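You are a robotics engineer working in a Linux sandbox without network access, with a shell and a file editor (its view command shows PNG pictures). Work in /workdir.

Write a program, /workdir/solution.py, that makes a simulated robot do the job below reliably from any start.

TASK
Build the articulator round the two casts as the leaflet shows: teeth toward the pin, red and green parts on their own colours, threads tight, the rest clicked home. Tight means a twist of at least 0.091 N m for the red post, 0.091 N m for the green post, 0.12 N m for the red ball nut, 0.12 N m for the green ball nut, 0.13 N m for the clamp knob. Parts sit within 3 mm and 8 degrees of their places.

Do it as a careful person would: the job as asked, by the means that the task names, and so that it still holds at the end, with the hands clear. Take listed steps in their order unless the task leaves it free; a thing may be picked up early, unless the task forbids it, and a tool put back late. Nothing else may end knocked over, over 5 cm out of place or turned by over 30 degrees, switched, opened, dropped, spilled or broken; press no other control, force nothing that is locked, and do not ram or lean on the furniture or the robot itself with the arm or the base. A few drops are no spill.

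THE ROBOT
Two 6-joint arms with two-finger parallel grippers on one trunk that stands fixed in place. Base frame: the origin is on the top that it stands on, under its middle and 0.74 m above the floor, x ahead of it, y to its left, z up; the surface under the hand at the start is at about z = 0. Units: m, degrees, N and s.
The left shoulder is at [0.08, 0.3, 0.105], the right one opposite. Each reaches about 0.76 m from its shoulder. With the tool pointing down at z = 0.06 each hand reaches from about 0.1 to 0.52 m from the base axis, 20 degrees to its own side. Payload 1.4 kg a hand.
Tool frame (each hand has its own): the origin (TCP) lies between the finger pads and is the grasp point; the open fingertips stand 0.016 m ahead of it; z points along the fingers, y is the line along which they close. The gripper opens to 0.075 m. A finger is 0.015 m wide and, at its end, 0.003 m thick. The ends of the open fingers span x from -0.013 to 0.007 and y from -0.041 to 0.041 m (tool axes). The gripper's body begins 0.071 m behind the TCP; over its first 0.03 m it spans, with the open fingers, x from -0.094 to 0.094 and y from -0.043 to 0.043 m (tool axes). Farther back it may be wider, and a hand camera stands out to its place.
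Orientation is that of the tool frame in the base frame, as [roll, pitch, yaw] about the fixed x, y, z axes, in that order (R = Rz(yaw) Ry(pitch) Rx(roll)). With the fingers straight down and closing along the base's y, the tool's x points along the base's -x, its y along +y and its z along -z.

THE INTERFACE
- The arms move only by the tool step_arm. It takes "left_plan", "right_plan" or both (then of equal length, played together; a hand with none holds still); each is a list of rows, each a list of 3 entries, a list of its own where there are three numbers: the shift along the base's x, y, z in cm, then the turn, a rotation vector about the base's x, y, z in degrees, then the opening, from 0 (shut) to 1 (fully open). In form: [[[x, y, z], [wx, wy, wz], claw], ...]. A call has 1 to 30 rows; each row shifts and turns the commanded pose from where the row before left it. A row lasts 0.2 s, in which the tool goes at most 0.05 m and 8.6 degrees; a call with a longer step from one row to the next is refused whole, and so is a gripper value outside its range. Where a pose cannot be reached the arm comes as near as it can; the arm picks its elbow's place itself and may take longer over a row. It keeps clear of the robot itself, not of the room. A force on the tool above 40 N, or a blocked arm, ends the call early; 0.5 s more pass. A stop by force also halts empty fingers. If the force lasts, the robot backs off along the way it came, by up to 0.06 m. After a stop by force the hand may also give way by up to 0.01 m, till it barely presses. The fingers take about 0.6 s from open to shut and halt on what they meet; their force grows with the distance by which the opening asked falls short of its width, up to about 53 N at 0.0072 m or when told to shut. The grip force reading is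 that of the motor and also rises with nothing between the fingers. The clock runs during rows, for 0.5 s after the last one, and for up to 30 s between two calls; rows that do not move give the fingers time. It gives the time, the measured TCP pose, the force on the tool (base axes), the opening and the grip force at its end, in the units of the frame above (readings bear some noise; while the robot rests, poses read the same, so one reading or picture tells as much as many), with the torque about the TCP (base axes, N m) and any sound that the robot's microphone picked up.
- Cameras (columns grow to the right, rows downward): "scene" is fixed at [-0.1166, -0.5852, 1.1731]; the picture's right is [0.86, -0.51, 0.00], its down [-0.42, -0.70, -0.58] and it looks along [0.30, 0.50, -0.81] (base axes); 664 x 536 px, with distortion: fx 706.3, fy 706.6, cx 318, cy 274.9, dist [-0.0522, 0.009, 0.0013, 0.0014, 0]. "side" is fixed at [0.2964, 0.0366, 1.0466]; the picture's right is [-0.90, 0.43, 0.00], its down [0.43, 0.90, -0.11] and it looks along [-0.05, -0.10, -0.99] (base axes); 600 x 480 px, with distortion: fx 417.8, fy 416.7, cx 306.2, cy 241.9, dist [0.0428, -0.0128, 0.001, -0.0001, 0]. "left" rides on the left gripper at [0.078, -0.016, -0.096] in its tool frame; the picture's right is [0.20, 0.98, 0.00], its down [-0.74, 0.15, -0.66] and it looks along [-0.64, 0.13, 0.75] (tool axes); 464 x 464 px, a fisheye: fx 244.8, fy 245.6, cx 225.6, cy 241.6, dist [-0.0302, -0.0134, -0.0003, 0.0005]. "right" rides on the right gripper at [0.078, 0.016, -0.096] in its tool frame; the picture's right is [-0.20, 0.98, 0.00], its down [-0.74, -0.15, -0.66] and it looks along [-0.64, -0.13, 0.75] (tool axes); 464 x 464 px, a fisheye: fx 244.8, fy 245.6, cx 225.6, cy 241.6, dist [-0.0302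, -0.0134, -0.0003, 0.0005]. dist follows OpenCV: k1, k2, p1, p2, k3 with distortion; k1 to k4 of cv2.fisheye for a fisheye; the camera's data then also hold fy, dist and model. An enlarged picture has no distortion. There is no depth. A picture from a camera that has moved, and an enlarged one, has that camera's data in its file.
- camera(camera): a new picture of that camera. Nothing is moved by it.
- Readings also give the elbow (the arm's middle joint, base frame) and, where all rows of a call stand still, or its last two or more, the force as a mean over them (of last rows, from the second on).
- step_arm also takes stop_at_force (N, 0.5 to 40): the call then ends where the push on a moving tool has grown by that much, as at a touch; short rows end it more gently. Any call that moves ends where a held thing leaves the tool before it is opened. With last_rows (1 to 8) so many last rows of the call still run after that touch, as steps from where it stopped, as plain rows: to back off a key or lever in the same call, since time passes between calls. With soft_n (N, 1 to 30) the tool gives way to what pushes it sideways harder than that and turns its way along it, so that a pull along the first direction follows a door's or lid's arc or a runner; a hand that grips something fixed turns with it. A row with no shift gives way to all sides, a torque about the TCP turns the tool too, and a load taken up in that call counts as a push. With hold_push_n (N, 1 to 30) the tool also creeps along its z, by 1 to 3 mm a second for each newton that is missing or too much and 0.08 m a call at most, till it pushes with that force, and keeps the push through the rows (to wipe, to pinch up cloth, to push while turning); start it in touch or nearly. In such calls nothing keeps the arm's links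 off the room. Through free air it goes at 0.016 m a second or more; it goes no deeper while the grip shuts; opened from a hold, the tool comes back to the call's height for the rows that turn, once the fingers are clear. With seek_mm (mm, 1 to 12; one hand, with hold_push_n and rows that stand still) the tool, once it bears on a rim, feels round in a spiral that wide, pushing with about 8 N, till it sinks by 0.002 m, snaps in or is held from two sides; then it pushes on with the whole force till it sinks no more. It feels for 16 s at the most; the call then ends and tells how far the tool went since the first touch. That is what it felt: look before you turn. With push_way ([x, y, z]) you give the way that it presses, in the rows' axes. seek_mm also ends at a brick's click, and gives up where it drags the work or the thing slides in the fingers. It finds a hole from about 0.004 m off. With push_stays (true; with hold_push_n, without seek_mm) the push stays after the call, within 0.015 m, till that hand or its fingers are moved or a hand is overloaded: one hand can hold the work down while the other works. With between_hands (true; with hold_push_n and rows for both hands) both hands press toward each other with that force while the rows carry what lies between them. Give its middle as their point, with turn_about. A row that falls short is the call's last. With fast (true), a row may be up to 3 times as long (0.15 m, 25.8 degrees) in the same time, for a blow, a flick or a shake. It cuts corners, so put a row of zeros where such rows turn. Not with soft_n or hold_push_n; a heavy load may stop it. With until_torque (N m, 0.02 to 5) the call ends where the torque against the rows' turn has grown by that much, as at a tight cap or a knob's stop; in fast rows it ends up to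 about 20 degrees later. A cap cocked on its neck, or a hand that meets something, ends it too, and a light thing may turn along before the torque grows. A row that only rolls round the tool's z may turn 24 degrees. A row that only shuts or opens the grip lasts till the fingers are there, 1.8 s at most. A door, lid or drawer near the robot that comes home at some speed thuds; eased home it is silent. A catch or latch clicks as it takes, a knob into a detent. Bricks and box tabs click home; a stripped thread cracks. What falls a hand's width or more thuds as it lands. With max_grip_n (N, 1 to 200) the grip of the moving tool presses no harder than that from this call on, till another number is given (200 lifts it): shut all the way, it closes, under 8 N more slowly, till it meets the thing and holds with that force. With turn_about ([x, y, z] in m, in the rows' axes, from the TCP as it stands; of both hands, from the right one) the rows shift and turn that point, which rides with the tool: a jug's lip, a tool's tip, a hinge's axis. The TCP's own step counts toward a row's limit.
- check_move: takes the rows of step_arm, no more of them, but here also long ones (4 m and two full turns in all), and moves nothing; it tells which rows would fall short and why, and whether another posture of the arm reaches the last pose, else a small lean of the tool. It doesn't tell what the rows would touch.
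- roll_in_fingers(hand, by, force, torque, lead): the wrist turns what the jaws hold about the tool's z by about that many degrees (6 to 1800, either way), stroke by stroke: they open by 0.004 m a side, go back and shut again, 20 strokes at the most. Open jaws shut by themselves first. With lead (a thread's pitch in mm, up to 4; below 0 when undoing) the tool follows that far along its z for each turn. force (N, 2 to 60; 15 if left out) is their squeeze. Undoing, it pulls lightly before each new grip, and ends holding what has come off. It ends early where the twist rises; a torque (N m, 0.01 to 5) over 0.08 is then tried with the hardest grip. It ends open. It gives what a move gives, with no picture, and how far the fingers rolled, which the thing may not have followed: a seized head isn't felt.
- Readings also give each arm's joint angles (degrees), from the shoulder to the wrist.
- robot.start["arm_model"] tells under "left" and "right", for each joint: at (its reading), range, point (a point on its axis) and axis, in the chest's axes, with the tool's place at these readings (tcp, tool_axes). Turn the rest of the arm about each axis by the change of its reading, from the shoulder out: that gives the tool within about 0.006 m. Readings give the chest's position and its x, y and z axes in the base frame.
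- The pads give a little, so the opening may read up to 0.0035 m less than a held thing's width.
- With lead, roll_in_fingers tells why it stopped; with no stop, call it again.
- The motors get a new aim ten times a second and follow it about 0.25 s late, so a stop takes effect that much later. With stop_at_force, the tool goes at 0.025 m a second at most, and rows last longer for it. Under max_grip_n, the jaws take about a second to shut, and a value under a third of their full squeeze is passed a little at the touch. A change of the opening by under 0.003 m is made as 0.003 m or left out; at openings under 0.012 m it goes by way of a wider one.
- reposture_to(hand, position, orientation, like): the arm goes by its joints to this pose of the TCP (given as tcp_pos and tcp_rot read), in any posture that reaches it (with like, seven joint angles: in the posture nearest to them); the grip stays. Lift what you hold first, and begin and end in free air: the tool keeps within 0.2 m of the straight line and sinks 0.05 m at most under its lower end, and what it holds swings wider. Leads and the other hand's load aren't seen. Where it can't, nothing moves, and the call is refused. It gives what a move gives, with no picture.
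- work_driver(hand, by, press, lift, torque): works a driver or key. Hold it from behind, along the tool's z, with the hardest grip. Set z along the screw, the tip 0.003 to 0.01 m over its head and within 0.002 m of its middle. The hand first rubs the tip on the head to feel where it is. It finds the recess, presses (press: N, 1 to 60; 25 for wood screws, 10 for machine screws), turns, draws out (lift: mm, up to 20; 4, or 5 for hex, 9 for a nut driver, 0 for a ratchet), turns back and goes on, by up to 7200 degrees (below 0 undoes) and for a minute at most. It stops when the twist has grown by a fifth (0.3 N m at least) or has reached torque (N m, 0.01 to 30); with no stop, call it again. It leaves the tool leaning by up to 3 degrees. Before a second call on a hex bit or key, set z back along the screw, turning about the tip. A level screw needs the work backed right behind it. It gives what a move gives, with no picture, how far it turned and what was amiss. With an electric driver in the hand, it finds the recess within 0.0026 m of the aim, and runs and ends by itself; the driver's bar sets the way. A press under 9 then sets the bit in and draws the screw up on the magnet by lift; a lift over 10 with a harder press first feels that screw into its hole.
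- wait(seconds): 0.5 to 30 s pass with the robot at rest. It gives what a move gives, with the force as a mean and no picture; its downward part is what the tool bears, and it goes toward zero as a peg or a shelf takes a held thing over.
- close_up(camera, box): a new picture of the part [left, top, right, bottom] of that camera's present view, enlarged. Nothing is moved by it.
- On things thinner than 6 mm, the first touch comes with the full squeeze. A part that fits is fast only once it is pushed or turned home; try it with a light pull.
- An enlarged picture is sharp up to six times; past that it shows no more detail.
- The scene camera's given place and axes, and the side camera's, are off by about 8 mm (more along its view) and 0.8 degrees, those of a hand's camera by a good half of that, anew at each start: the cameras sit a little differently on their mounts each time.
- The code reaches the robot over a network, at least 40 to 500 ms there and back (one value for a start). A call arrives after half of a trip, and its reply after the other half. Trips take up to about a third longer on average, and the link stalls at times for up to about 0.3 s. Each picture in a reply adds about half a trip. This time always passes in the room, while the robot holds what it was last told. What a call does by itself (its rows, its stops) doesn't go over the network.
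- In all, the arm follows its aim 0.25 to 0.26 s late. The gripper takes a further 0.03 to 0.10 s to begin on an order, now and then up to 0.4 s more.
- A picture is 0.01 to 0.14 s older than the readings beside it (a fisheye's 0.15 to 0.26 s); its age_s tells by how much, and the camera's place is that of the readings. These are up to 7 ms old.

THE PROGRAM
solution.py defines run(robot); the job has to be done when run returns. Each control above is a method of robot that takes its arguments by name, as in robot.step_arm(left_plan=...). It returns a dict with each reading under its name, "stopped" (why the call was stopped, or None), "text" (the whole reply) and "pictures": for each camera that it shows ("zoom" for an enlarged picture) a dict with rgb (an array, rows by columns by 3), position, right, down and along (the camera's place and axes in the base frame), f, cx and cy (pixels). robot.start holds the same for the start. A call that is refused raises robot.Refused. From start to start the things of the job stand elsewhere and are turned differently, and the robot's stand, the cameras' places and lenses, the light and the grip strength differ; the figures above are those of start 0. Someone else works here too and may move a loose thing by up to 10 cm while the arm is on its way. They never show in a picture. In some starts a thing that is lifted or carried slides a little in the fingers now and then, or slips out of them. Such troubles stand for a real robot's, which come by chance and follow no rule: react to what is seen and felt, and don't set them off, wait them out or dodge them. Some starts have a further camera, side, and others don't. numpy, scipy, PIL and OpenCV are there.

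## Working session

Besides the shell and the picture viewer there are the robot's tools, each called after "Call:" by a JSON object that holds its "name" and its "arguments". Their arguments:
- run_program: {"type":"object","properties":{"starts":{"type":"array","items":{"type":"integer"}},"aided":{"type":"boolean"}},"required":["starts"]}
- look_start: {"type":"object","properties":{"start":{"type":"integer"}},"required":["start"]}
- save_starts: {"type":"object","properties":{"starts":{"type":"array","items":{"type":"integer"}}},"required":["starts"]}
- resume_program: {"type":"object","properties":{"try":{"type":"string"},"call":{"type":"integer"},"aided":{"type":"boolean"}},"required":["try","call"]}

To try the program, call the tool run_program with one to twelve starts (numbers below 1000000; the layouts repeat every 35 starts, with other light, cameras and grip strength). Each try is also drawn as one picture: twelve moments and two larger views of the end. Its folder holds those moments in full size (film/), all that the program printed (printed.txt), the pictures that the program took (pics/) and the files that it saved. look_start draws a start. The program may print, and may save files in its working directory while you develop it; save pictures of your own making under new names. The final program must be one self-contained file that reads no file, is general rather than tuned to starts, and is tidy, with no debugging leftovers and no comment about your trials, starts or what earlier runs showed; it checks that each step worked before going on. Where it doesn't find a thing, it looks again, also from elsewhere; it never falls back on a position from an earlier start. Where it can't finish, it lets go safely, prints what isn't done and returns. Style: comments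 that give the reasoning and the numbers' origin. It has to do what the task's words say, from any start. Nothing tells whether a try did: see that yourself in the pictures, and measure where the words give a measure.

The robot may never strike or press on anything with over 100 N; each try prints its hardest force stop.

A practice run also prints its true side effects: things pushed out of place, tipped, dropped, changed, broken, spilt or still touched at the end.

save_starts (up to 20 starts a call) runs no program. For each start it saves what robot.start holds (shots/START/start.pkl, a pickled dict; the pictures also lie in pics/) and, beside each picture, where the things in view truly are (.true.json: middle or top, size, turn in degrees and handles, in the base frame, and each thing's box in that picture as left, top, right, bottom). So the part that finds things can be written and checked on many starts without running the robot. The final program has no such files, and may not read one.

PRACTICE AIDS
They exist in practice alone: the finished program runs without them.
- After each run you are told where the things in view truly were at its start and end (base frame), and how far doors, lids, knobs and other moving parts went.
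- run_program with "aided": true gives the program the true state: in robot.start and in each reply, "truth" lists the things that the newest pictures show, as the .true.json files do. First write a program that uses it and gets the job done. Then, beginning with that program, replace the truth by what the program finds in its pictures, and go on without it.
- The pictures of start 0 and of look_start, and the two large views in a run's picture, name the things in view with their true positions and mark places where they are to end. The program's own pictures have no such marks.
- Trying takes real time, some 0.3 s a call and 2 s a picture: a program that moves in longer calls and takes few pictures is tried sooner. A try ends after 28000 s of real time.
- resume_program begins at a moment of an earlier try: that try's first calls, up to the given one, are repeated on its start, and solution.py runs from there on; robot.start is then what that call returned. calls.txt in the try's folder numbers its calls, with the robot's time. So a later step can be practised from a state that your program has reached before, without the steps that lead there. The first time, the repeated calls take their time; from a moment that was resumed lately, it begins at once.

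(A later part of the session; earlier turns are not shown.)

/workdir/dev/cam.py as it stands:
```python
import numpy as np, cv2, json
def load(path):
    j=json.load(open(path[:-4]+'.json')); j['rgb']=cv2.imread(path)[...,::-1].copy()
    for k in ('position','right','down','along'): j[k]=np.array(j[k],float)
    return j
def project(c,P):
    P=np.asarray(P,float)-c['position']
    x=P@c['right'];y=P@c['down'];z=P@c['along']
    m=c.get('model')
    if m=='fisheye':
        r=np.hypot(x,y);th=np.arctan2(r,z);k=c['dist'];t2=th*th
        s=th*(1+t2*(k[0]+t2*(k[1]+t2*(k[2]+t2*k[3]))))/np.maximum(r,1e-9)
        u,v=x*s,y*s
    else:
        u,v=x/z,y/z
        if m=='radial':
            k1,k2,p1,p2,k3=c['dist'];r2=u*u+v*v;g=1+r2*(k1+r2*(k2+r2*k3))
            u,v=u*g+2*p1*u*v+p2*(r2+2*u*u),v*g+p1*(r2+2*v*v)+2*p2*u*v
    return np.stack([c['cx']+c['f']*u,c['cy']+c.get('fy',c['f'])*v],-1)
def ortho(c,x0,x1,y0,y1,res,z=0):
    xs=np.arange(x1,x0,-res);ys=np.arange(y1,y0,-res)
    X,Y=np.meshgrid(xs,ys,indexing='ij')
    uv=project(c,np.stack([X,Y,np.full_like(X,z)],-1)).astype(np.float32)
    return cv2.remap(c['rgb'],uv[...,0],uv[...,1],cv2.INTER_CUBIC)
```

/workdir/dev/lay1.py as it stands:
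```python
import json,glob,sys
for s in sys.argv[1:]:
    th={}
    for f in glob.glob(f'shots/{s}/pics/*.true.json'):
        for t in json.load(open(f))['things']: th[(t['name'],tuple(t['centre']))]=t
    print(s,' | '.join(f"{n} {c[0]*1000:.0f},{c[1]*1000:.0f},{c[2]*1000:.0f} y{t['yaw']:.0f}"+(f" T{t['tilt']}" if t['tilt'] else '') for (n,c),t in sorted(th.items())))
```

```bash
cd /workdir; cat src/62_room.py src/64_bench.py; cat dev/d2.py dev/sv.py dev/dbg.py dev/build.py; cat solution.py
```

```text
# ======================================================================================
# What else is on the bench. Nothing is known of it but that it is not bare bench: wherever a camera
# sees bare bench, the line of sight is empty, and the rest of the room counts as taken.
# ======================================================================================

BENCH_EDGE = -0.05                                      # the bench begins just behind the arms' plates


class Room:
    CELL, LEVEL, TOP = 4 * MM, 8 * MM, 0.4
    LOW, HIGH = np.array([-0.2, -0.95]), np.array([0.9, 0.95])

    def __init__(self):
        self.shape = tuple(((self.HIGH - self.LOW) / self.CELL).round().astype(int))
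        self.glimpses, self.heights, self.field = [], None, None

    def cells(self, points):
        return (points[..., :2] - self.LOW) / self.CELL - 0.5

    def glimpse(self, camera, rgb, blockers):
        """Keeps the smooth grey pixels of a whole picture, till the cameras are calibrated."""
        image = cv2.GaussianBlur(rgb.astype(np.float32) / np.float32(camera.neutral), (0, 0), 1.0)
        grey = image.mean(2)
        slope = cv2.magnitude(cv2.Sobel(image, -1, 1, 0), cv2.Sobel(image, -1, 0, 1)).max(2) / 8 / (grey + 25)
        bare = (slope < 0.02) & (np.ptp(image, axis=2) < 0.16 * (grey + 15)) & (grey > 0.2 * np.percentile(grey, 80))
        reading = camera.parent and camera.parent.reading
        self.glimpses.append((camera, reading, bare.astype(np.uint8), blockers))

    def bare_ground(self, glimpse, bodies):
        """The eye of a glimpse, and the cells behind which it saw bench or one of the known bodies."""
        camera, reading, bare, blockers = glimpse
        T = camera.T if reading is None else forward(camera.name, reading + camera.parent.error(reading)) @ camera.value
        eye = T[:3, 3]
        grid = (np.dstack(np.meshgrid(*map(np.arange, self.shape), indexing="ij")) + 0.5) * self.CELL + self.LOW
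        local = apply(inv(T), at_height(grid.reshape(-1, 2), 0)).reshape(*self.shape, 3)
        pixels = camera.pixels(local[..., :2] / np.maximum(local[..., 2:], 1e-3)).astype(np.float32)
        seen = cv2.remap(bare, pixels, None, cv2.INTER_NEAREST) > 0

        def shadow(points):
            return self.cells(eye + (points - eye) * eye[2] / np.maximum(eye[2] - points[:, 2:], 0.02))[:, ::-1]
        seen |= silhouette(shadow, bodies, self.shape, 2)
        seen &= (local[..., 2] > 0.3 * np.linalg.norm(local, axis=2)) & ((pixels > 0) & (pixels < camera.size)).all(2)
        seen = seen.astype(np.uint8)
        for sphere in blockers[blockers[:, 2] + blockers[:, 3] < eye[2]]:
            rim = sphere[:3] + at_height(circle(sphere[3], 8), 0) @ swing(Z, unit(sphere[:3] - eye)).T
            cv2.fillConvexPoly(seen, cv2.convexHull(shadow(rim).round().astype(np.int32)), 0)
        # The faces of things are smooth too, but they are small and their edges cut them off.
        seen = cv2.morphologyEx(seen, cv2.MORPH_OPEN, np.ones((3, 3)))
        _, labels, stats, _ = cv2.connectedComponentsWithStats(seen, connectivity=4)
        return eye, seen * (stats[labels, cv2.CC_STAT_AREA] * self.CELL ** 2 > 0.02)

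    def carve(self, bodies):
        """Works out how high things may stand in each cell, and how far each point is from them."""
        levels = np.arange(0, self.TOP, self.LEVEL)
        votes = np.zeros((len(levels),) + self.shape, np.uint8)
        for glimpse in self.glimpses:
            eye, bare = self.bare_ground(glimpse, bodies)
            for level, z in enumerate(levels[levels < 0.85 * eye[2]]):
                scale = 1 - z / eye[2]
                shrinking = np.c_[scale * np.eye(2), (1 - scale) * self.cells(eye)[::-1]]
                votes[level] += cv2.warpAffine(bare, shrinking, self.shape[::-1], flags=cv2.INTER_NEAREST)
        empty = votes >= 2
        heights = np.where(empty.any(0), levels[empty.argmax(0)], self.TOP)
        # No line of sight passes over the leaflets at the back. They lean away by 30 degrees or so.
        behind = cv2.distanceTransform((heights > 0).astype(np.uint8), cv2.DIST_L2, 5) * self.CELL
        x = self.LOW[0] + self.CELL * np.arange(self.shape[0])[:, None]
        heights = np.where((x > 0.47) & (behind > 0), np.minimum(heights, 0.02 + 2.2 * behind), heights)
        self.heights = heights * (x > BENCH_EDGE + 0.02)
        flat = np.array([cv2.distanceTransform((self.heights <= z).astype(np.uint8), cv2.DIST_L2, 5) for z in levels])
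        squares = (np.minimum(flat, 25) * self.CELL) ** 2
        for level in range(len(levels) - 1, 0, -1):
            for drop in range(2, min(level, 12) + 1):
                np.minimum(squares[level], squares[level - drop] + ((drop - 1) * self.LEVEL) ** 2, out=squares[level])
            np.minimum(squares[level], squares[level - 1], out=squares[level])
        self.field = np.sqrt(squares)

    def distance(self, points):
        if self.field is None:
            return points[..., 2]
        cells = self.cells(points).round().astype(int).clip(0, np.subtract(self.shape, 1))
        level = (points[..., 2] / self.LEVEL).round().astype(int).clip(0, len(self.field) - 1)
        return np.minimum(points[..., 2], self.field[level, cells[..., 0], cells[..., 1]])


# ======================================================================================
# The bench: all that is known of the parts, kept up to date by looking.
# ======================================================================================

LIKELY, SURE = 0.33, 0.5                                # true parts score 0.5 to 0.85, look-alikes under 0.4
TILE = 0.12                                             # half the side of a square that one picture covers
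TILES = [np.array([x, y, 0]) for x in (0.045, 0.215, 0.385, 0.53) for y in np.linspace(-0.595, 0.595, 8)]
CAP = 0.02                                              # clearances beyond this are of no interest


class Bench:
    def __init__(self, robot):
        self.robot, self.belief, self.room = robot, Belief(), Room()
        self.arms = [Arm(robot, self.belief, side) for side in SIDES]
        self.fixed = [Camera(robot, self.belief, name) for name in robot.start["pictures"] if name not in SIDES]
        self.parts = kit()
        self.frame, self.rack = self.parts[0], Part("rack", rack(), WOOD, (0, 0, 0))
        # Big parts are sought first, since they calibrate the camera and carry or hide small ones.
        self.things = sorted(self.parts + [self.rack], key=lambda part: (part.small, -part.shape.radius))

    def located(self, but=()):
        return [part for part in self.things if part.score >= LIKELY and part not in but]

    def missing(self):
        return [part for part in self.things if part.score < SURE and not part.home]

    def bodies(self, but=()):
        return self.located(but) + [body for arm in self.arms for body in arm.fingers]

    def assembly(self):
        return [part for part in self.parts if part.home]

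    def blockers(self, camera):
        """The spheres of the robot that may stand in a camera's way. Fingers have shapes of their own."""
        spheres = [STAND_SPHERES, PLATE_SPHERES]
        for arm in self.arms:
            own = arm.spheres()
            if camera is not arm.camera:
                spheres.append(own[2 * len(FINGER_SPHERES) - 5:])
                spheres.append(own[len(FINGER_SPHERES) - 5:len(FINGER_SPHERES)])
            else:
                spheres.append(placed(arm.wrist.T, PALM_SPHERES))
        return np.vstack(spheres)

    def look(self, camera, points, margin=0.0):
        view = camera.look(points, margin)
        if view is not None:
            view.blockers = self.blockers(camera)
        return view

    def glimpse(self, camera):
        rgb = self.robot.camera(camera=camera.name)["pictures"][camera.name]["rgb"]
        self.room.glimpse(camera, rgb, np.vstack([self.blockers(camera)] + [
            arm.spheres()[:2 * len(FINGER_SPHERES)] for arm in self.arms]))

    def observe(self, view, group, least=0.36, **options):
        """Fits a group of bodies to a view, and believes the result if enough of their edges is found.
        Returns the share found, or None where too little of them is in view to tell."""
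        found, count = fit(self.belief, view, group, self.bodies(), **options).sum(0)
        share = found / max(count, 1) * (self.belief.surprise() < 5)
        if count >= 14 and share >= least:
            self.belief.accept()
        else:
            self.belief.reject()
        return share if count >= 14 else None

    def admit(self, view, part, T, score):
        """Takes a pose for a part that was found in a view, and forgets any other."""
        for twin in self.located([part]):
            if twin.name == part.name and np.linalg.norm(twin.T[:3, 3] - T[:3, 3]) < 0.02:
                return
        part.parent, part.value, part.score = None, T, score
        self.belief.add(part, np.add(free_spread(T, part, 6 * MM), (0.1, 0.1, 0, 0, 0, 0)))
        self.observe(view, [part], least=0.1, reach=5, slide=False)

    def recheck(self, view):
        """Fits the loose parts that a view should show, and doubts those that it does not."""
        for part in self.located():
            pixels = view.project(apply(part.T, part.shape.hull))
            if part.parent is None and view.shows(pixels).mean() > (0.9 if part.small else 0.5):
                share = self.observe(view, self.assembly() if part.home else [part])
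                if share is not None and not part.home:
                    part.score = (part.score + share * colour_match(view, part, self.bodies([part]))) / 2

    def search(self, view, centre, parts, thorough=False):
        """Looks for parts in the square round a point of the bench."""
        above = from_above(view, centre, TILE)
        for part in parts:
            grey = part.colour in (WHITE, STEEL)
            alike = [other for other in self.located([part]) if other.score >= SURE and not thorough
                     and (grey or part.colour in other.shape.colours)]
            free = above.valid & ~silhouette(above.project, alike, above.valid.shape, 3)
            poses = suggestions(above, part, part.rests if thorough else part.rests[:part.usual], free)
            for T in itertools.islice(poses, 10 if thorough else 5):
                T = self.lifted_clear(view, part, T)
                score, T = trial(view, part, T, self.bodies([part]))
                if score > max(part.score + 0.03, LIKELY):
                    self.admit(view, part, T, score)
                if part.score > 0.62:
                    break

    def lifted_clear(self, view, part, T):
        """A small part that seems to lie within a big one really lies on it, nearer to the eye."""
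        middle = apply(T, part.shape.middle)
        slant = (view.T[:3, 3] - middle) / (view.T[2, 3] - middle[2])
        carriers = [other for other in self.located([part]) if not other.small]
        for rise in (0.016, 0.013, 0.010, 0.008) if part.small else ():
            level = self.level_under(middle + slant * rise, carriers, rise + 0.003)
            if abs(level - rise) < 1.4 * MM:
                return shifted(T, slant * level)
        return T

    @staticmethod
    def level_under(point, bodies, height):
        """The height of the first surface that lies under a point, from that height down."""
        return max(0.0, height - first_hit(bodies, np.r_[point[:2], height], -Z[None])[0][0])

    def clearance(self, spheres, but=()):
        """The least distance from each list of spheres to the bench and all on it, up to CAP."""
        flat = spheres.reshape(-1, 4)
        points, radii = flat[:, :3], flat[:, 3]
        gaps = np.minimum(self.room.distance(points) - radii, CAP)
        for body in self.located(but):
            T, shape = body.T, body.shape
            near = np.flatnonzero(((points - apply(T, shape.middle)) ** 2).sum(1) < (shape.radius + radii + CAP) ** 2)
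            local = apply(inv(T), points[near])
            outside = np.linalg.norm(np.maximum(np.maximum(shape.low - local, local - shape.high), 0), axis=1)
            close = outside < radii[near] + CAP
            near = near[close]
            if len(near):
                gaps[near] = np.minimum(gaps[near], np.maximum(shape.distance(local[close]), outside[close] - 1e-9) - radii[near])
        return gaps.reshape(spheres.shape[:-1]).min(-1)
from sv import *
from d1 import NAME
class Fake:
    def __init__(s,st): s.start=st
def setarm(a,l):
    a.belief.move_arm(a.wrist,inverse(a.side,picture_pose(l)@inv(a.camera.given)))
def go(s,fixed=('side','scene'),show=False):
    st,log=load(s);th=truth(s);B_=Bench(Fake(st));cams={c.name:c for c in B_.fixed+[a.camera for a in B_.arms]};arms={a.side:a for a in B_.arms};t0=time.time()
    def view(l):
        c=cams[l['cam']]
        if l['cam'] in arms: setarm(arms[l['cam']],l)
        v=View(l['get'](),l['f'],(l['cx'],l['cy']),c,c.neutral);v.blockers=B_.blockers(c);return v
    def park(a): a.belief.move_arm(a.wrist,np.array([95 if a.side=='left' else -95,-25,94,85,0,0])*DEG)
    def rep(tag):
        o=[]
        for p in B_.things:
            if p.score<LIKELY: o.append(p.name+' MISSING');continue
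            m=apply(p.T,p.shape.middle);d=[(m-t['centre'])*1000 for t in th if NAME.get(t['name'],t['name'])==p.name]
            if d:
                d=min(d,key=np.linalg.norm)
                if np.linalg.norm(d[:2])>12 or abs(d[2])>4 or p.score<SURE: o.append('%s %.2f %s'%(p.name,p.score,d.round()))
            elif p.score<SURE or show: o.append('%s %.2f at %s'%(p.name,p.score,(m*1000).round()))
        print(s,tag,'%.0fs'%(time.time()-t0),'; '.join(o),flush=True)
    for l in log:
        if l['tag']=='fingers': B_.observe(view(l),arms[l['cam']].fingers);park(arms[l['cam']])
    def order(L): return sorted(L,key=lambda l:np.linalg.norm((l['at']-[.3,0,0])*[1.5,1,1]))
    for name in fixed:
        for l in order([l for l in log if l['tag']=='tile' and l['cam']==name]):
            v=view(l);B_.recheck(v);B_.search(v,l['at'],B_.missing())
        for l in log:
            if l['tag']=='whole' and l['cam']==name: B_.room.glimpse(cams[name],l['get'](),B_.blockers(cams[name]))
        rep(name)
    for side,a in arms.items():
        for l in order([l for l in log if l['tag']=='tile' and l['cam']==side]):
            v=view(l);B_.recheck(v);B_.search(v,l['at'],B_.missing())
        for l in log:
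            if l['tag']=='whole' and l['cam']==side: setarm(a,l);B_.room.glimpse(a.camera,l['get'](),np.vstack([B_.blockers(a.camera),a.spheres()[:110]]))
        park(a)
    rep('hands');t1=time.time();B_.room.carve(B_.located());
    h=B_.room.heights;im=cv2.applyColorMap((h/.25*255).clip(0,255).astype(np.uint8),cv2.COLORMAP_TURBO);im[h==0]=200
    im[silhouette(lambda p:B_.room.cells(p)[:,::-1],B_.located(),h.shape,0)]=(255,255,255);cv2.imwrite(f'/workdir/tmp/h{s}.png',im[::-1,::-1])
    for a in B_.arms: a.robot=a.camera.robot=None
    return B_
if __name__=='__main__':
    for s in sys.argv[2:]: go(int(s),sys.argv[1].split(','))
import sys,json,glob,time; sys.path.insert(0,'/workdir/dev')
from dbg import *
STARTS=[3,6,13,22,23,27,31,8]
def load(s):
    st,log=pickle.load(open(f'/workdir/runs/017_start{s}/survey.pkl','rb'))
    for l in log: l['get']=(lambda l=l:cv2.imdecode(l['png'],1))
    return st,log
def truth(s):
    th={}
    for f in glob.glob(f'/workdir/shots/{s}/pics/*.true.json'):
        for t in json.load(open(f))['things']: th[(t['name'],tuple(t['centre']))]=t
    return list(th.values())
from core import *
import pickle,core
np.set_printoptions(precision=2,suppress=True,linewidth=200)
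DQ={'left':np.array([-1.1,-0.3,1.2,-2.3,-0.8,4.0])*DEG,'right':np.array([-0.45,0.3,1.2,-0.1,1.1,2.7])*DEG}
def mkview(p,cam=None,neutral=None):
    return View(p['rgb'],p['f'],(p['cx'],p['cy']),cam or Node(picture_pose(p)),neutral_colour(p['rgb']) if neutral is None else neutral)
def overlay(view,sought,others=(),scale=2,text=None):
    im=cv2.resize(np.clip(255*(view.image.clip(0,255)/255)**0.8,0,255).astype(np.uint8)[...,::-1],None,fx=scale,fy=scale,interpolation=cv2.INTER_CUBIC)
    bodies=list(sought)+[b for b in others if b not in sought]
    for b in sought:
        e=Edges(view,b,bodies,4.0);e.measure(3)
        if not len(e.points): continue
        tr=e.misses(2.0)[2]
        for p,t,pl in zip(e.pixels,tr,e.plain):
            c=(0,255,0) if t>0.4 else ((0,0,255) if pl else (0,200,255))
            cv2.circle(im,tuple(int(round(x*8)) for x in (p+0.5)*scale-0.5),8,c,-1,cv2.LINE_AA,3)
    if text: cv2.putText(im,text,(3,16),0,0.55,(0,0,0),3);cv2.putText(im,text,(3,16),0,0.55,(255,255,255),1)
    return im
def sheet(ims,cols,path='/workdir/tmp/m.png',size=None):
    if size: ims=[cv2.resize(i,None,fx=size/max(i.shape[:2]),fy=size/max(i.shape[:2]),interpolation=cv2.INTER_AREA) for i in ims]
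    h=max(i.shape[0] for i in ims);w=max(i.shape[1] for i in ims)
    ims=[cv2.copyMakeBorder(i,0,h-i.shape[0],0,w-i.shape[1],0) for i in ims]
    while len(ims)%cols: ims.append(ims[0]*0)
    cv2.imwrite(path,np.vstack([np.hstack(ims[i:i+cols]) for i in range(0,len(ims),cols)]))
def nominal_mount(side):
    g=1 if side=='right' else -1
    u,_,v=np.linalg.svd(np.array([[-g*0.2029,0.9792,0],[-0.7385,-g*0.1531,-0.6567],[-0.643,-g*0.1332,0.7542]]).T)
    return pose([0.0783,g*0.0162,-0.0963],u@v)
import glob,sys
txt=''.join(open(f).read() for f in sorted(glob.glob('/workdir/src/*.py')))
open('/workdir/dev/core.py','w').write(txt.rstrip('\n')+'\n')
if len(sys.argv)>1 and sys.argv[1]=='final': open('/workdir/solution.py','w').write(txt.rstrip('\n')+'\n')
import sys; sys.path.insert(0,'/workdir/dev')
from exp import *
def vantage(side,p):
    d=p[:2]-ARM_BASE[side][:2];r=np.hypot(*d)
    q2=np.interp(r,[0.2,0.45],[-32,15])*DEG
    return np.array([math.atan2(d[1],d[0]),q2,69*DEG-q2,85*DEG,0,0])
def run(robot):
    b=Belief();arms={k:Arm(robot,b,k) for k in SIDES};cams=[Camera(robot,b,n) for n in robot.start['pictures'] if n not in SIDES];log=[]
    def keep(tag,cam,pic,**k): log.append(dict(tag=tag,cam=cam.name,png=cv2.imencode('.png',pic['rgb'])[1],**{x:pic[x] for x in pic if x!='rgb'},**k))
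    cu=robot.close_up;last={}
    class R:
        def close_up(s,**k):
            r=cu(**k);last['p']=r['pictures']['zoom'];return r
    for a in arms.values():
        a.camera.robot=R();v=a.camera.look(apply(a.wrist.T,[[0.0065,k*(a.width/2+d),z] for k in(-1,1) for d,z in((0,.016),(.016,-.035))]),0.012);keep('fingers',a.camera,last['p'],width=a.width)
        print(fit(b,[v],a.fingers).values());b.accept()
        q=a.wrist.q;up=np.array([q[0],15*DEG,54*DEG,85*DEG,0,q[5]]);g=1 if a.side=='left' else -1
        park=np.array([g*95,-25,94,85,0,0])*DEG;a.park=park
        a.follow(np.r_[joint_line(q,up),joint_line(up,park)[1:]],speed=.046);extra(a.reply);print(a.reply['clock'],a.wrist.T[:3,3])
    tiles=[np.array([x,y,0]) for y in np.arange(-0.595,0.6,0.17) for x in (0.045,0.215,0.385,0.53)]
    box=np.array([[i,j,0] for i in(-.11,.11) for j in(-.11,.11)]+[[0,0,.1]])
    for c in cams:
        c.robot=R();keep('whole',c,robot.camera(camera=c.name)['pictures'][c.name])
        for t in tiles:
            if c.sees(t) and c.look(t+box) is not None: keep('tile',c,last['p'],at=t)
    for a in arms.values():
        g=1 if a.side=='left' else -1
        mine=[t for t in tiles if t[1]*g>0 and np.hypot(*(t-ARM_BASE[a.side])[:2])>.12]
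        for i,t in enumerate(sorted(mine,key=lambda t:-g*vantage(a.side,t)[0])):
            a.follow(joint_line(a.wrist.q,vantage(a.side,t)),speed=.046);extra(a.reply)
            if a.camera.look(t+box) is not None: keep('tile',a.camera,last['p'],at=t)
            keep('whole',a.camera,robot.camera(camera=a.side)['pictures'][a.side],at=t)
        a.follow(joint_line(a.wrist.q,a.park),speed=.046)
    print(a.reply['clock'],len(log))
    pickle.dump((robot.start,log),open('survey.pkl','wb'))
```

View /workdir/tmp/leaf.png

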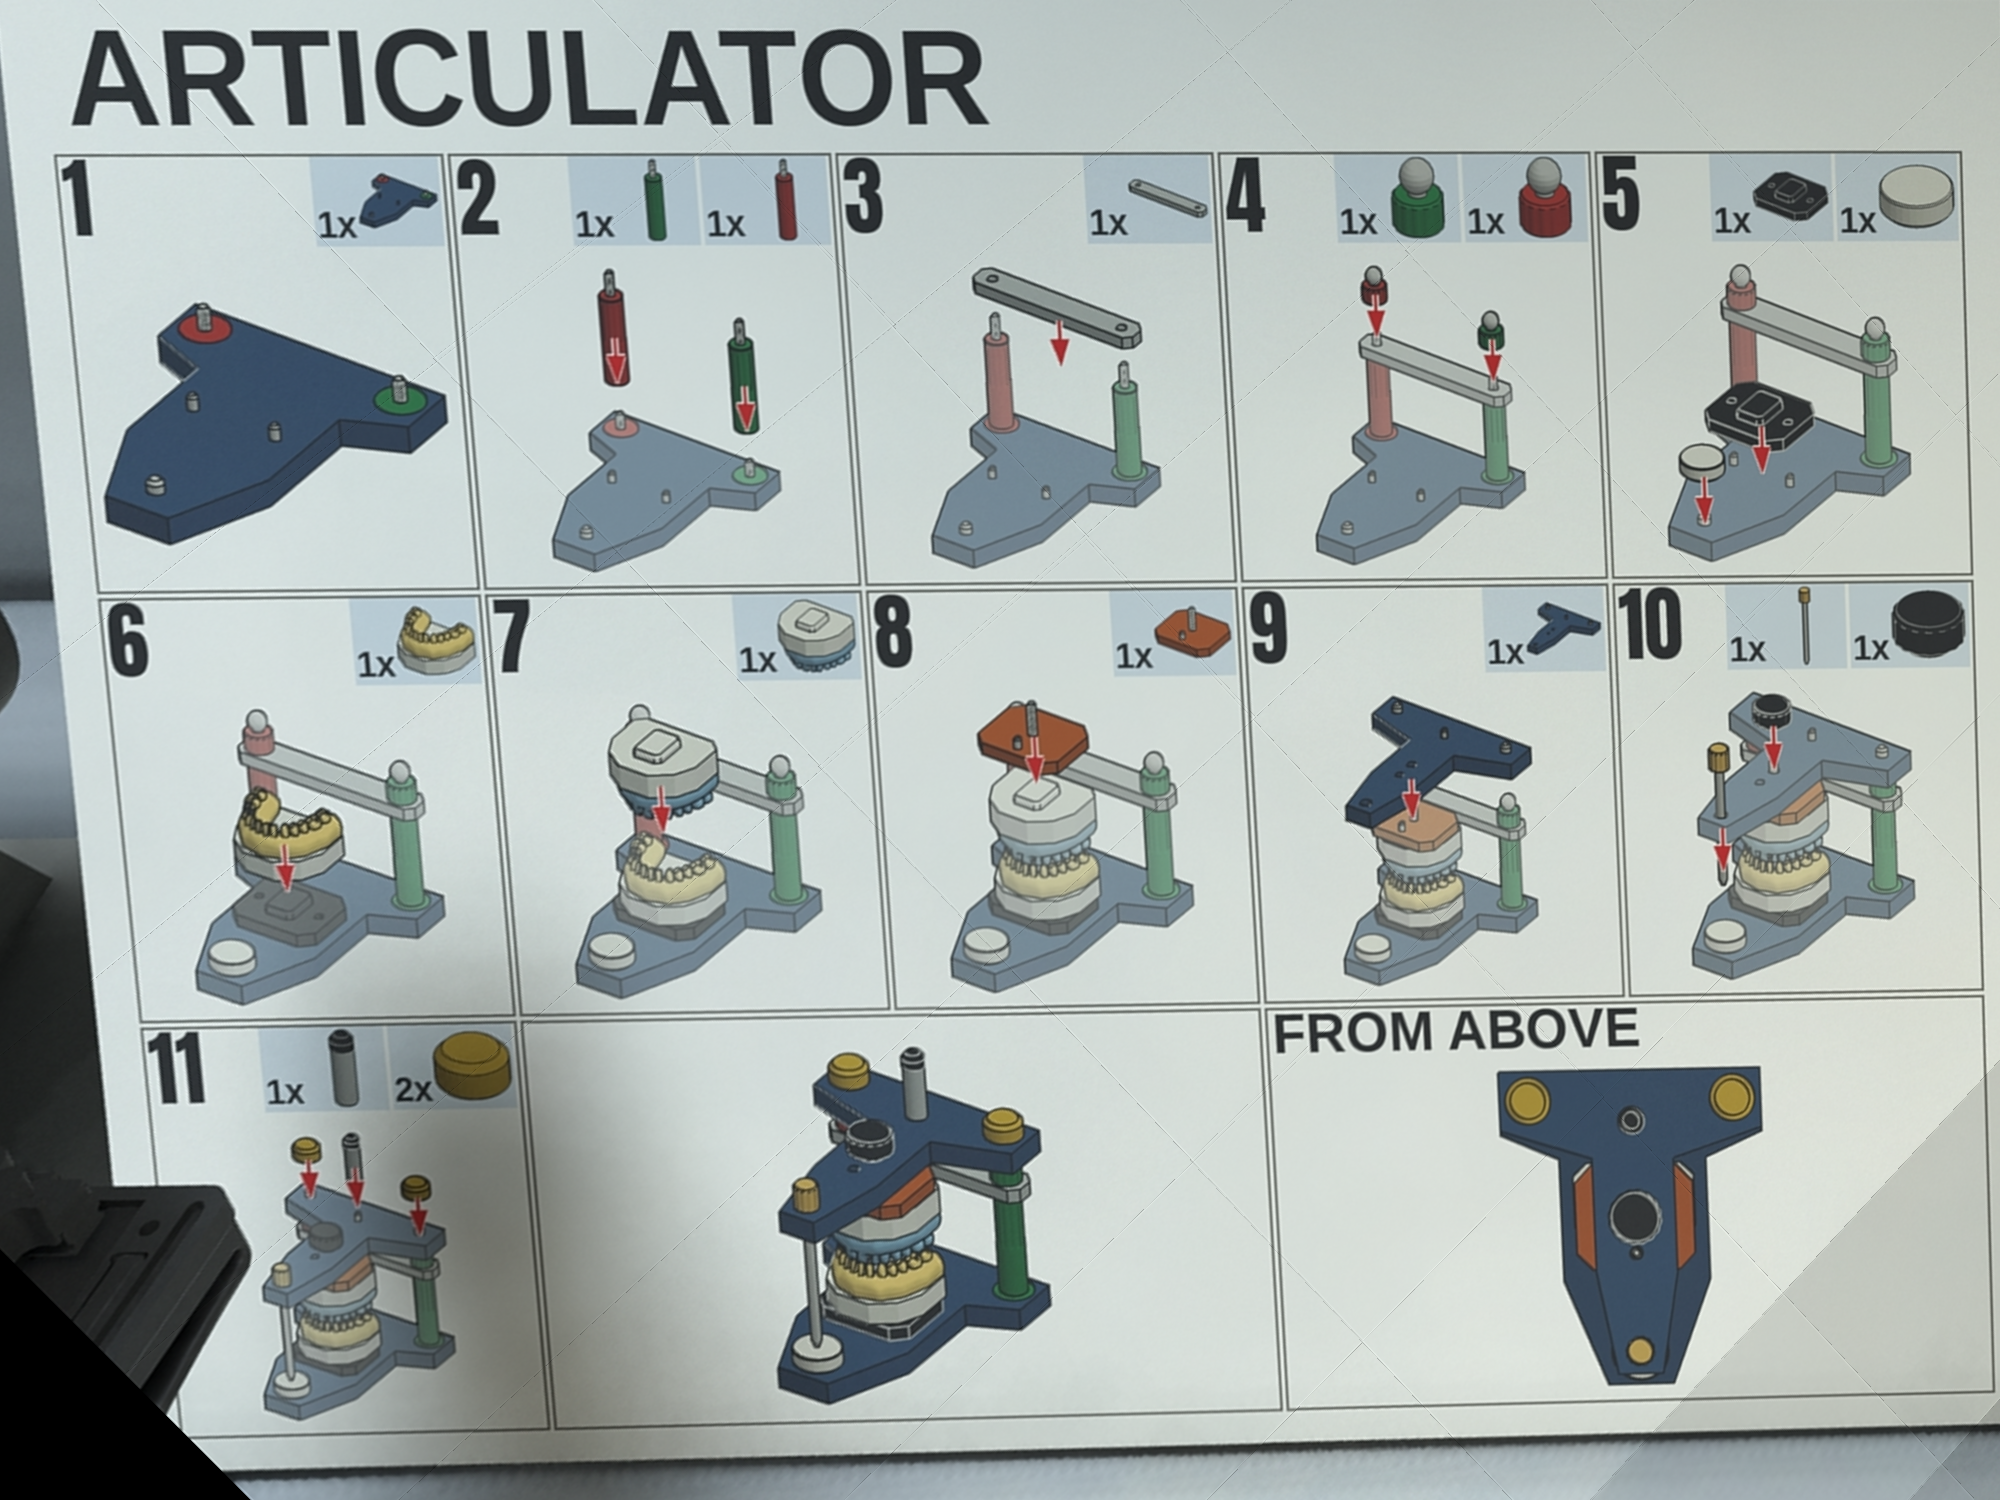

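```bash
cd /workdir; ls tmp/h*.png; python3 - <<'E'
import cv2,numpy as np
ims=[cv2.imread(f'/workdir/tmp/h{s}.png') for s in (3,6,13,22,23,8)]
ims=[i for i in ims if i is not None]
im=np.vstack([np.hstack(ims[i:i+2]) for i in range(0,len(ims)-1,2)])
cv2.imwrite('/workdir/tmp/m.png',cv2.resize(im,None,fx=1.4,fy=1.4,interpolation=cv2.INTER_NEAREST))
E
cat dev/exp.py; cat dev/d1.py | head -8; python3 dev/lay1.py 20; nproc; free -g
```

```text
tmp/h13.png
tmp/h22.png
tmp/h23.png
tmp/h27.png
tmp/h3.png
tmp/h31.png
tmp/h6.png
tmp/h8.png
from ds import *
import cam as C,time
np.set_printoptions(precision=1,suppress=True,linewidth=200)
def down(p,yaw=0,tilt=0): return pose(p,rot(Z*yaw*DEG)@TOOL_DOWN@rot(Y*tilt*DEG))
def extra(r):
    for l in r['text'].split('\n'):
        if not any(l.startswith(x) for x in('clock','left_','right_','chest')) and 'joints allow' not in l: print('   >>',l[:400])
class Exp:
    def __init__(s,robot):
        s.robot=robot;s.b=Belief();s.arms={k:Arm(robot,s.b,k) for k in SIDES};s.parts={};s.n=0;s.ims=[]
        for t in robot.start['truth']:
            n=t['name']
            if n in s.parts: n+='2'
            sh=B[t['name']]();b=Body(sh,truepose(t,sh));s.parts[n]=b;s.b.add(b,[.002,.002,.0001,.002,.002,.02])
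        t=[t for t in robot.start['truth'] if t['name']=='red post'][0];g=s.parts['guide pin'].T[:3,3]-s.parts['red post'].T[:3,3]
        r=Body(rack(),pose([*t['centre'][:2],0],rot(Z*math.atan2(g[1],g[0]))));s.parts['rack']=r;s.b.add(r,[.002,.002,.0001,.002,.002,.02])
        s.F=s.parts['lower articulator frame']
    def bodies(s): return list(s.parts.values())+[f for a in s.arms.values() for f in a.fingers]
    def see(s,a,sought,pts=None,margin=0.012,keep=False):
        if pts is None: pts=np.vstack([apply(b.T,b.shape.hull) for b in sought])
        v=a.camera.look(pts,margin)
        if v is None: print('not in view');return
        r=fit(s.b,[v],sought,s.bodies());su=s.b.surprise()
        print('  see',[('%.2f/%d'%x) for x in r.values()],'su %.1f'%su)
        if keep: s.ims.append(overlay(v,sought,s.bodies(),1))
        if min(x[0] for x in r.values())>0.25: s.b.accept()
        else: s.b.reject();print('  REJECT')
    def fingers(s,a):
        s.see(a,a.fingers,apply(a.wrist.T,[[0.0065,k*(a.width/2+d),z] for k in(-1,1) for d,z in((0,.016),(.016,-.035))]))
    def go(s,a,T,line=True,**k):
        q=inverse(a.side,T);assert joint_room(q)>0,q/DEG
        if not a.follow(a.line_to(T) if line else joint_line(a.wrist.q,q),**k): extra(a.reply)
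        s.show(a,'go',T)
    def show(s,a,tag,T=None):
        t=a.wrist.T;print(tag,'t=%.0f'%a.reply['clock'],'p',t[:3,3]/MM,'' if T is None else 'err %s %s'%(difference(t,T)[:3]/MM,difference(t,T)[3:]/DEG),'F',a.force,'w %.1f'%(a.width/MM))
    def grab(s,a,b,**k):
        a.set_grip(0,**k);s.b.hand_over(b,a.wrist);s.b.loosen(b,[.001,.003,.0007,.03,.02,.03]);a.load=b
        m=apply(b.T,[0,0,apply(inv(b.T),a.wrist.T[:3,3])[2]]);y=a.wrist.T[:3,1]
        s.b.state(b,m,y,(a.wrist.T[:3,3]-m)@y,.0005,a.wrist);s.show(a,'grab')
    def drop(s,a,w,parent=None):
        a.set_grip(w);s.b.hand_over(a.load,parent);a.load=None
    def truth(s,name):
        for c in('side','scene'):
            for t in s.robot.camera(camera=c)['truth']:
                if t['name']==name: print('  TRUE',name,np.array(t['centre'])*1000,t['yaw'],t['tilt'],np.array(t['foot_top_z'])*1000);return t
    def snap(s,p,r=0.05,cam='scene'):
        c=s.robot.start['pictures'][cam];u=C.project(c,np.array(p));h=r*c['f']/np.linalg.norm(np.array(p)-c['position'])
        s.ims.append(s.robot.close_up(camera=cam,box=[int(u[0]-h),int(u[1]-h),int(u[0]+h),int(u[1]+h)])['pictures']['zoom']['rgb'][...,::-1])
    def solve(s,a,point,goal,turn=None):
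        J=jacobian(a.side,a.wrist.q);Jp=J[:3]+np.cross(J[3:].T,point-a.wrist.T[:3,3]).T
        cols=[1,3,4]+([5] if turn is not None else []);A=Jp[:,cols];y=goal-point
        if turn is not None: A=np.vstack([A,J[5,cols]]);y=np.r_[y,turn]
        d=np.zeros(6);d[cols]=np.linalg.solve(A,y);return d
    def save(s):
        if s.ims: sheet(s.ims,4,'sheet.png',size=400)
from sv import *
NAME={'lower articulator frame':'lower frame','black mounting plate':'black plate','yellow lower cast':'lower cast','blue upper cast':'upper cast','orange mounting plate':'orange plate','upper articulator frame':'upper frame'}
def refine(view,part,T,known=()):
    b=Belief();body=Body(part.shape,T);R=T[:3,:3];lean=0.3<abs(R[2,2])<0.97 
    b.add(body,[.002,.002,.004 if part.shape.radius>.03 else .001]+[.15 if lean else .02]*2+[.12])
    sc,n=fit(b,[view],[body],known,reach=8)[body]
    return body,sc,n,colour_match(view,body,list(known))
if __name__=='__main__':
20 black mounting plate 148,153,7 y148 | blue upper cast 240,-185,21 y109 | clamp knob 151,-251,7 y129 | cross bar 405,-60,4 y-12 | green ball nut 436,-171,9 y-177 T90 | green post 364,-178,50 y-90 | guide pin 364,-304,61 y-90 | joint cap 238,-259,6 y161 | joint cap 406,-101,6 y59 | lower articulator frame 218,-23,14 y-98 | orange mounting plate 54,-137,15 y156 | pin table 393,-31,5 y-119 | red ball nut 459,-264,9 y139 T90 | red post 364,-136,50 y-90 | upper articulator frame 337,158,10 y-6 | yellow lower cast -14,152,17 y-15
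2
               total        used        free      shared  buff/cache   available
Mem:               3           0           3           0           0           3
Swap:              0           0           0
```

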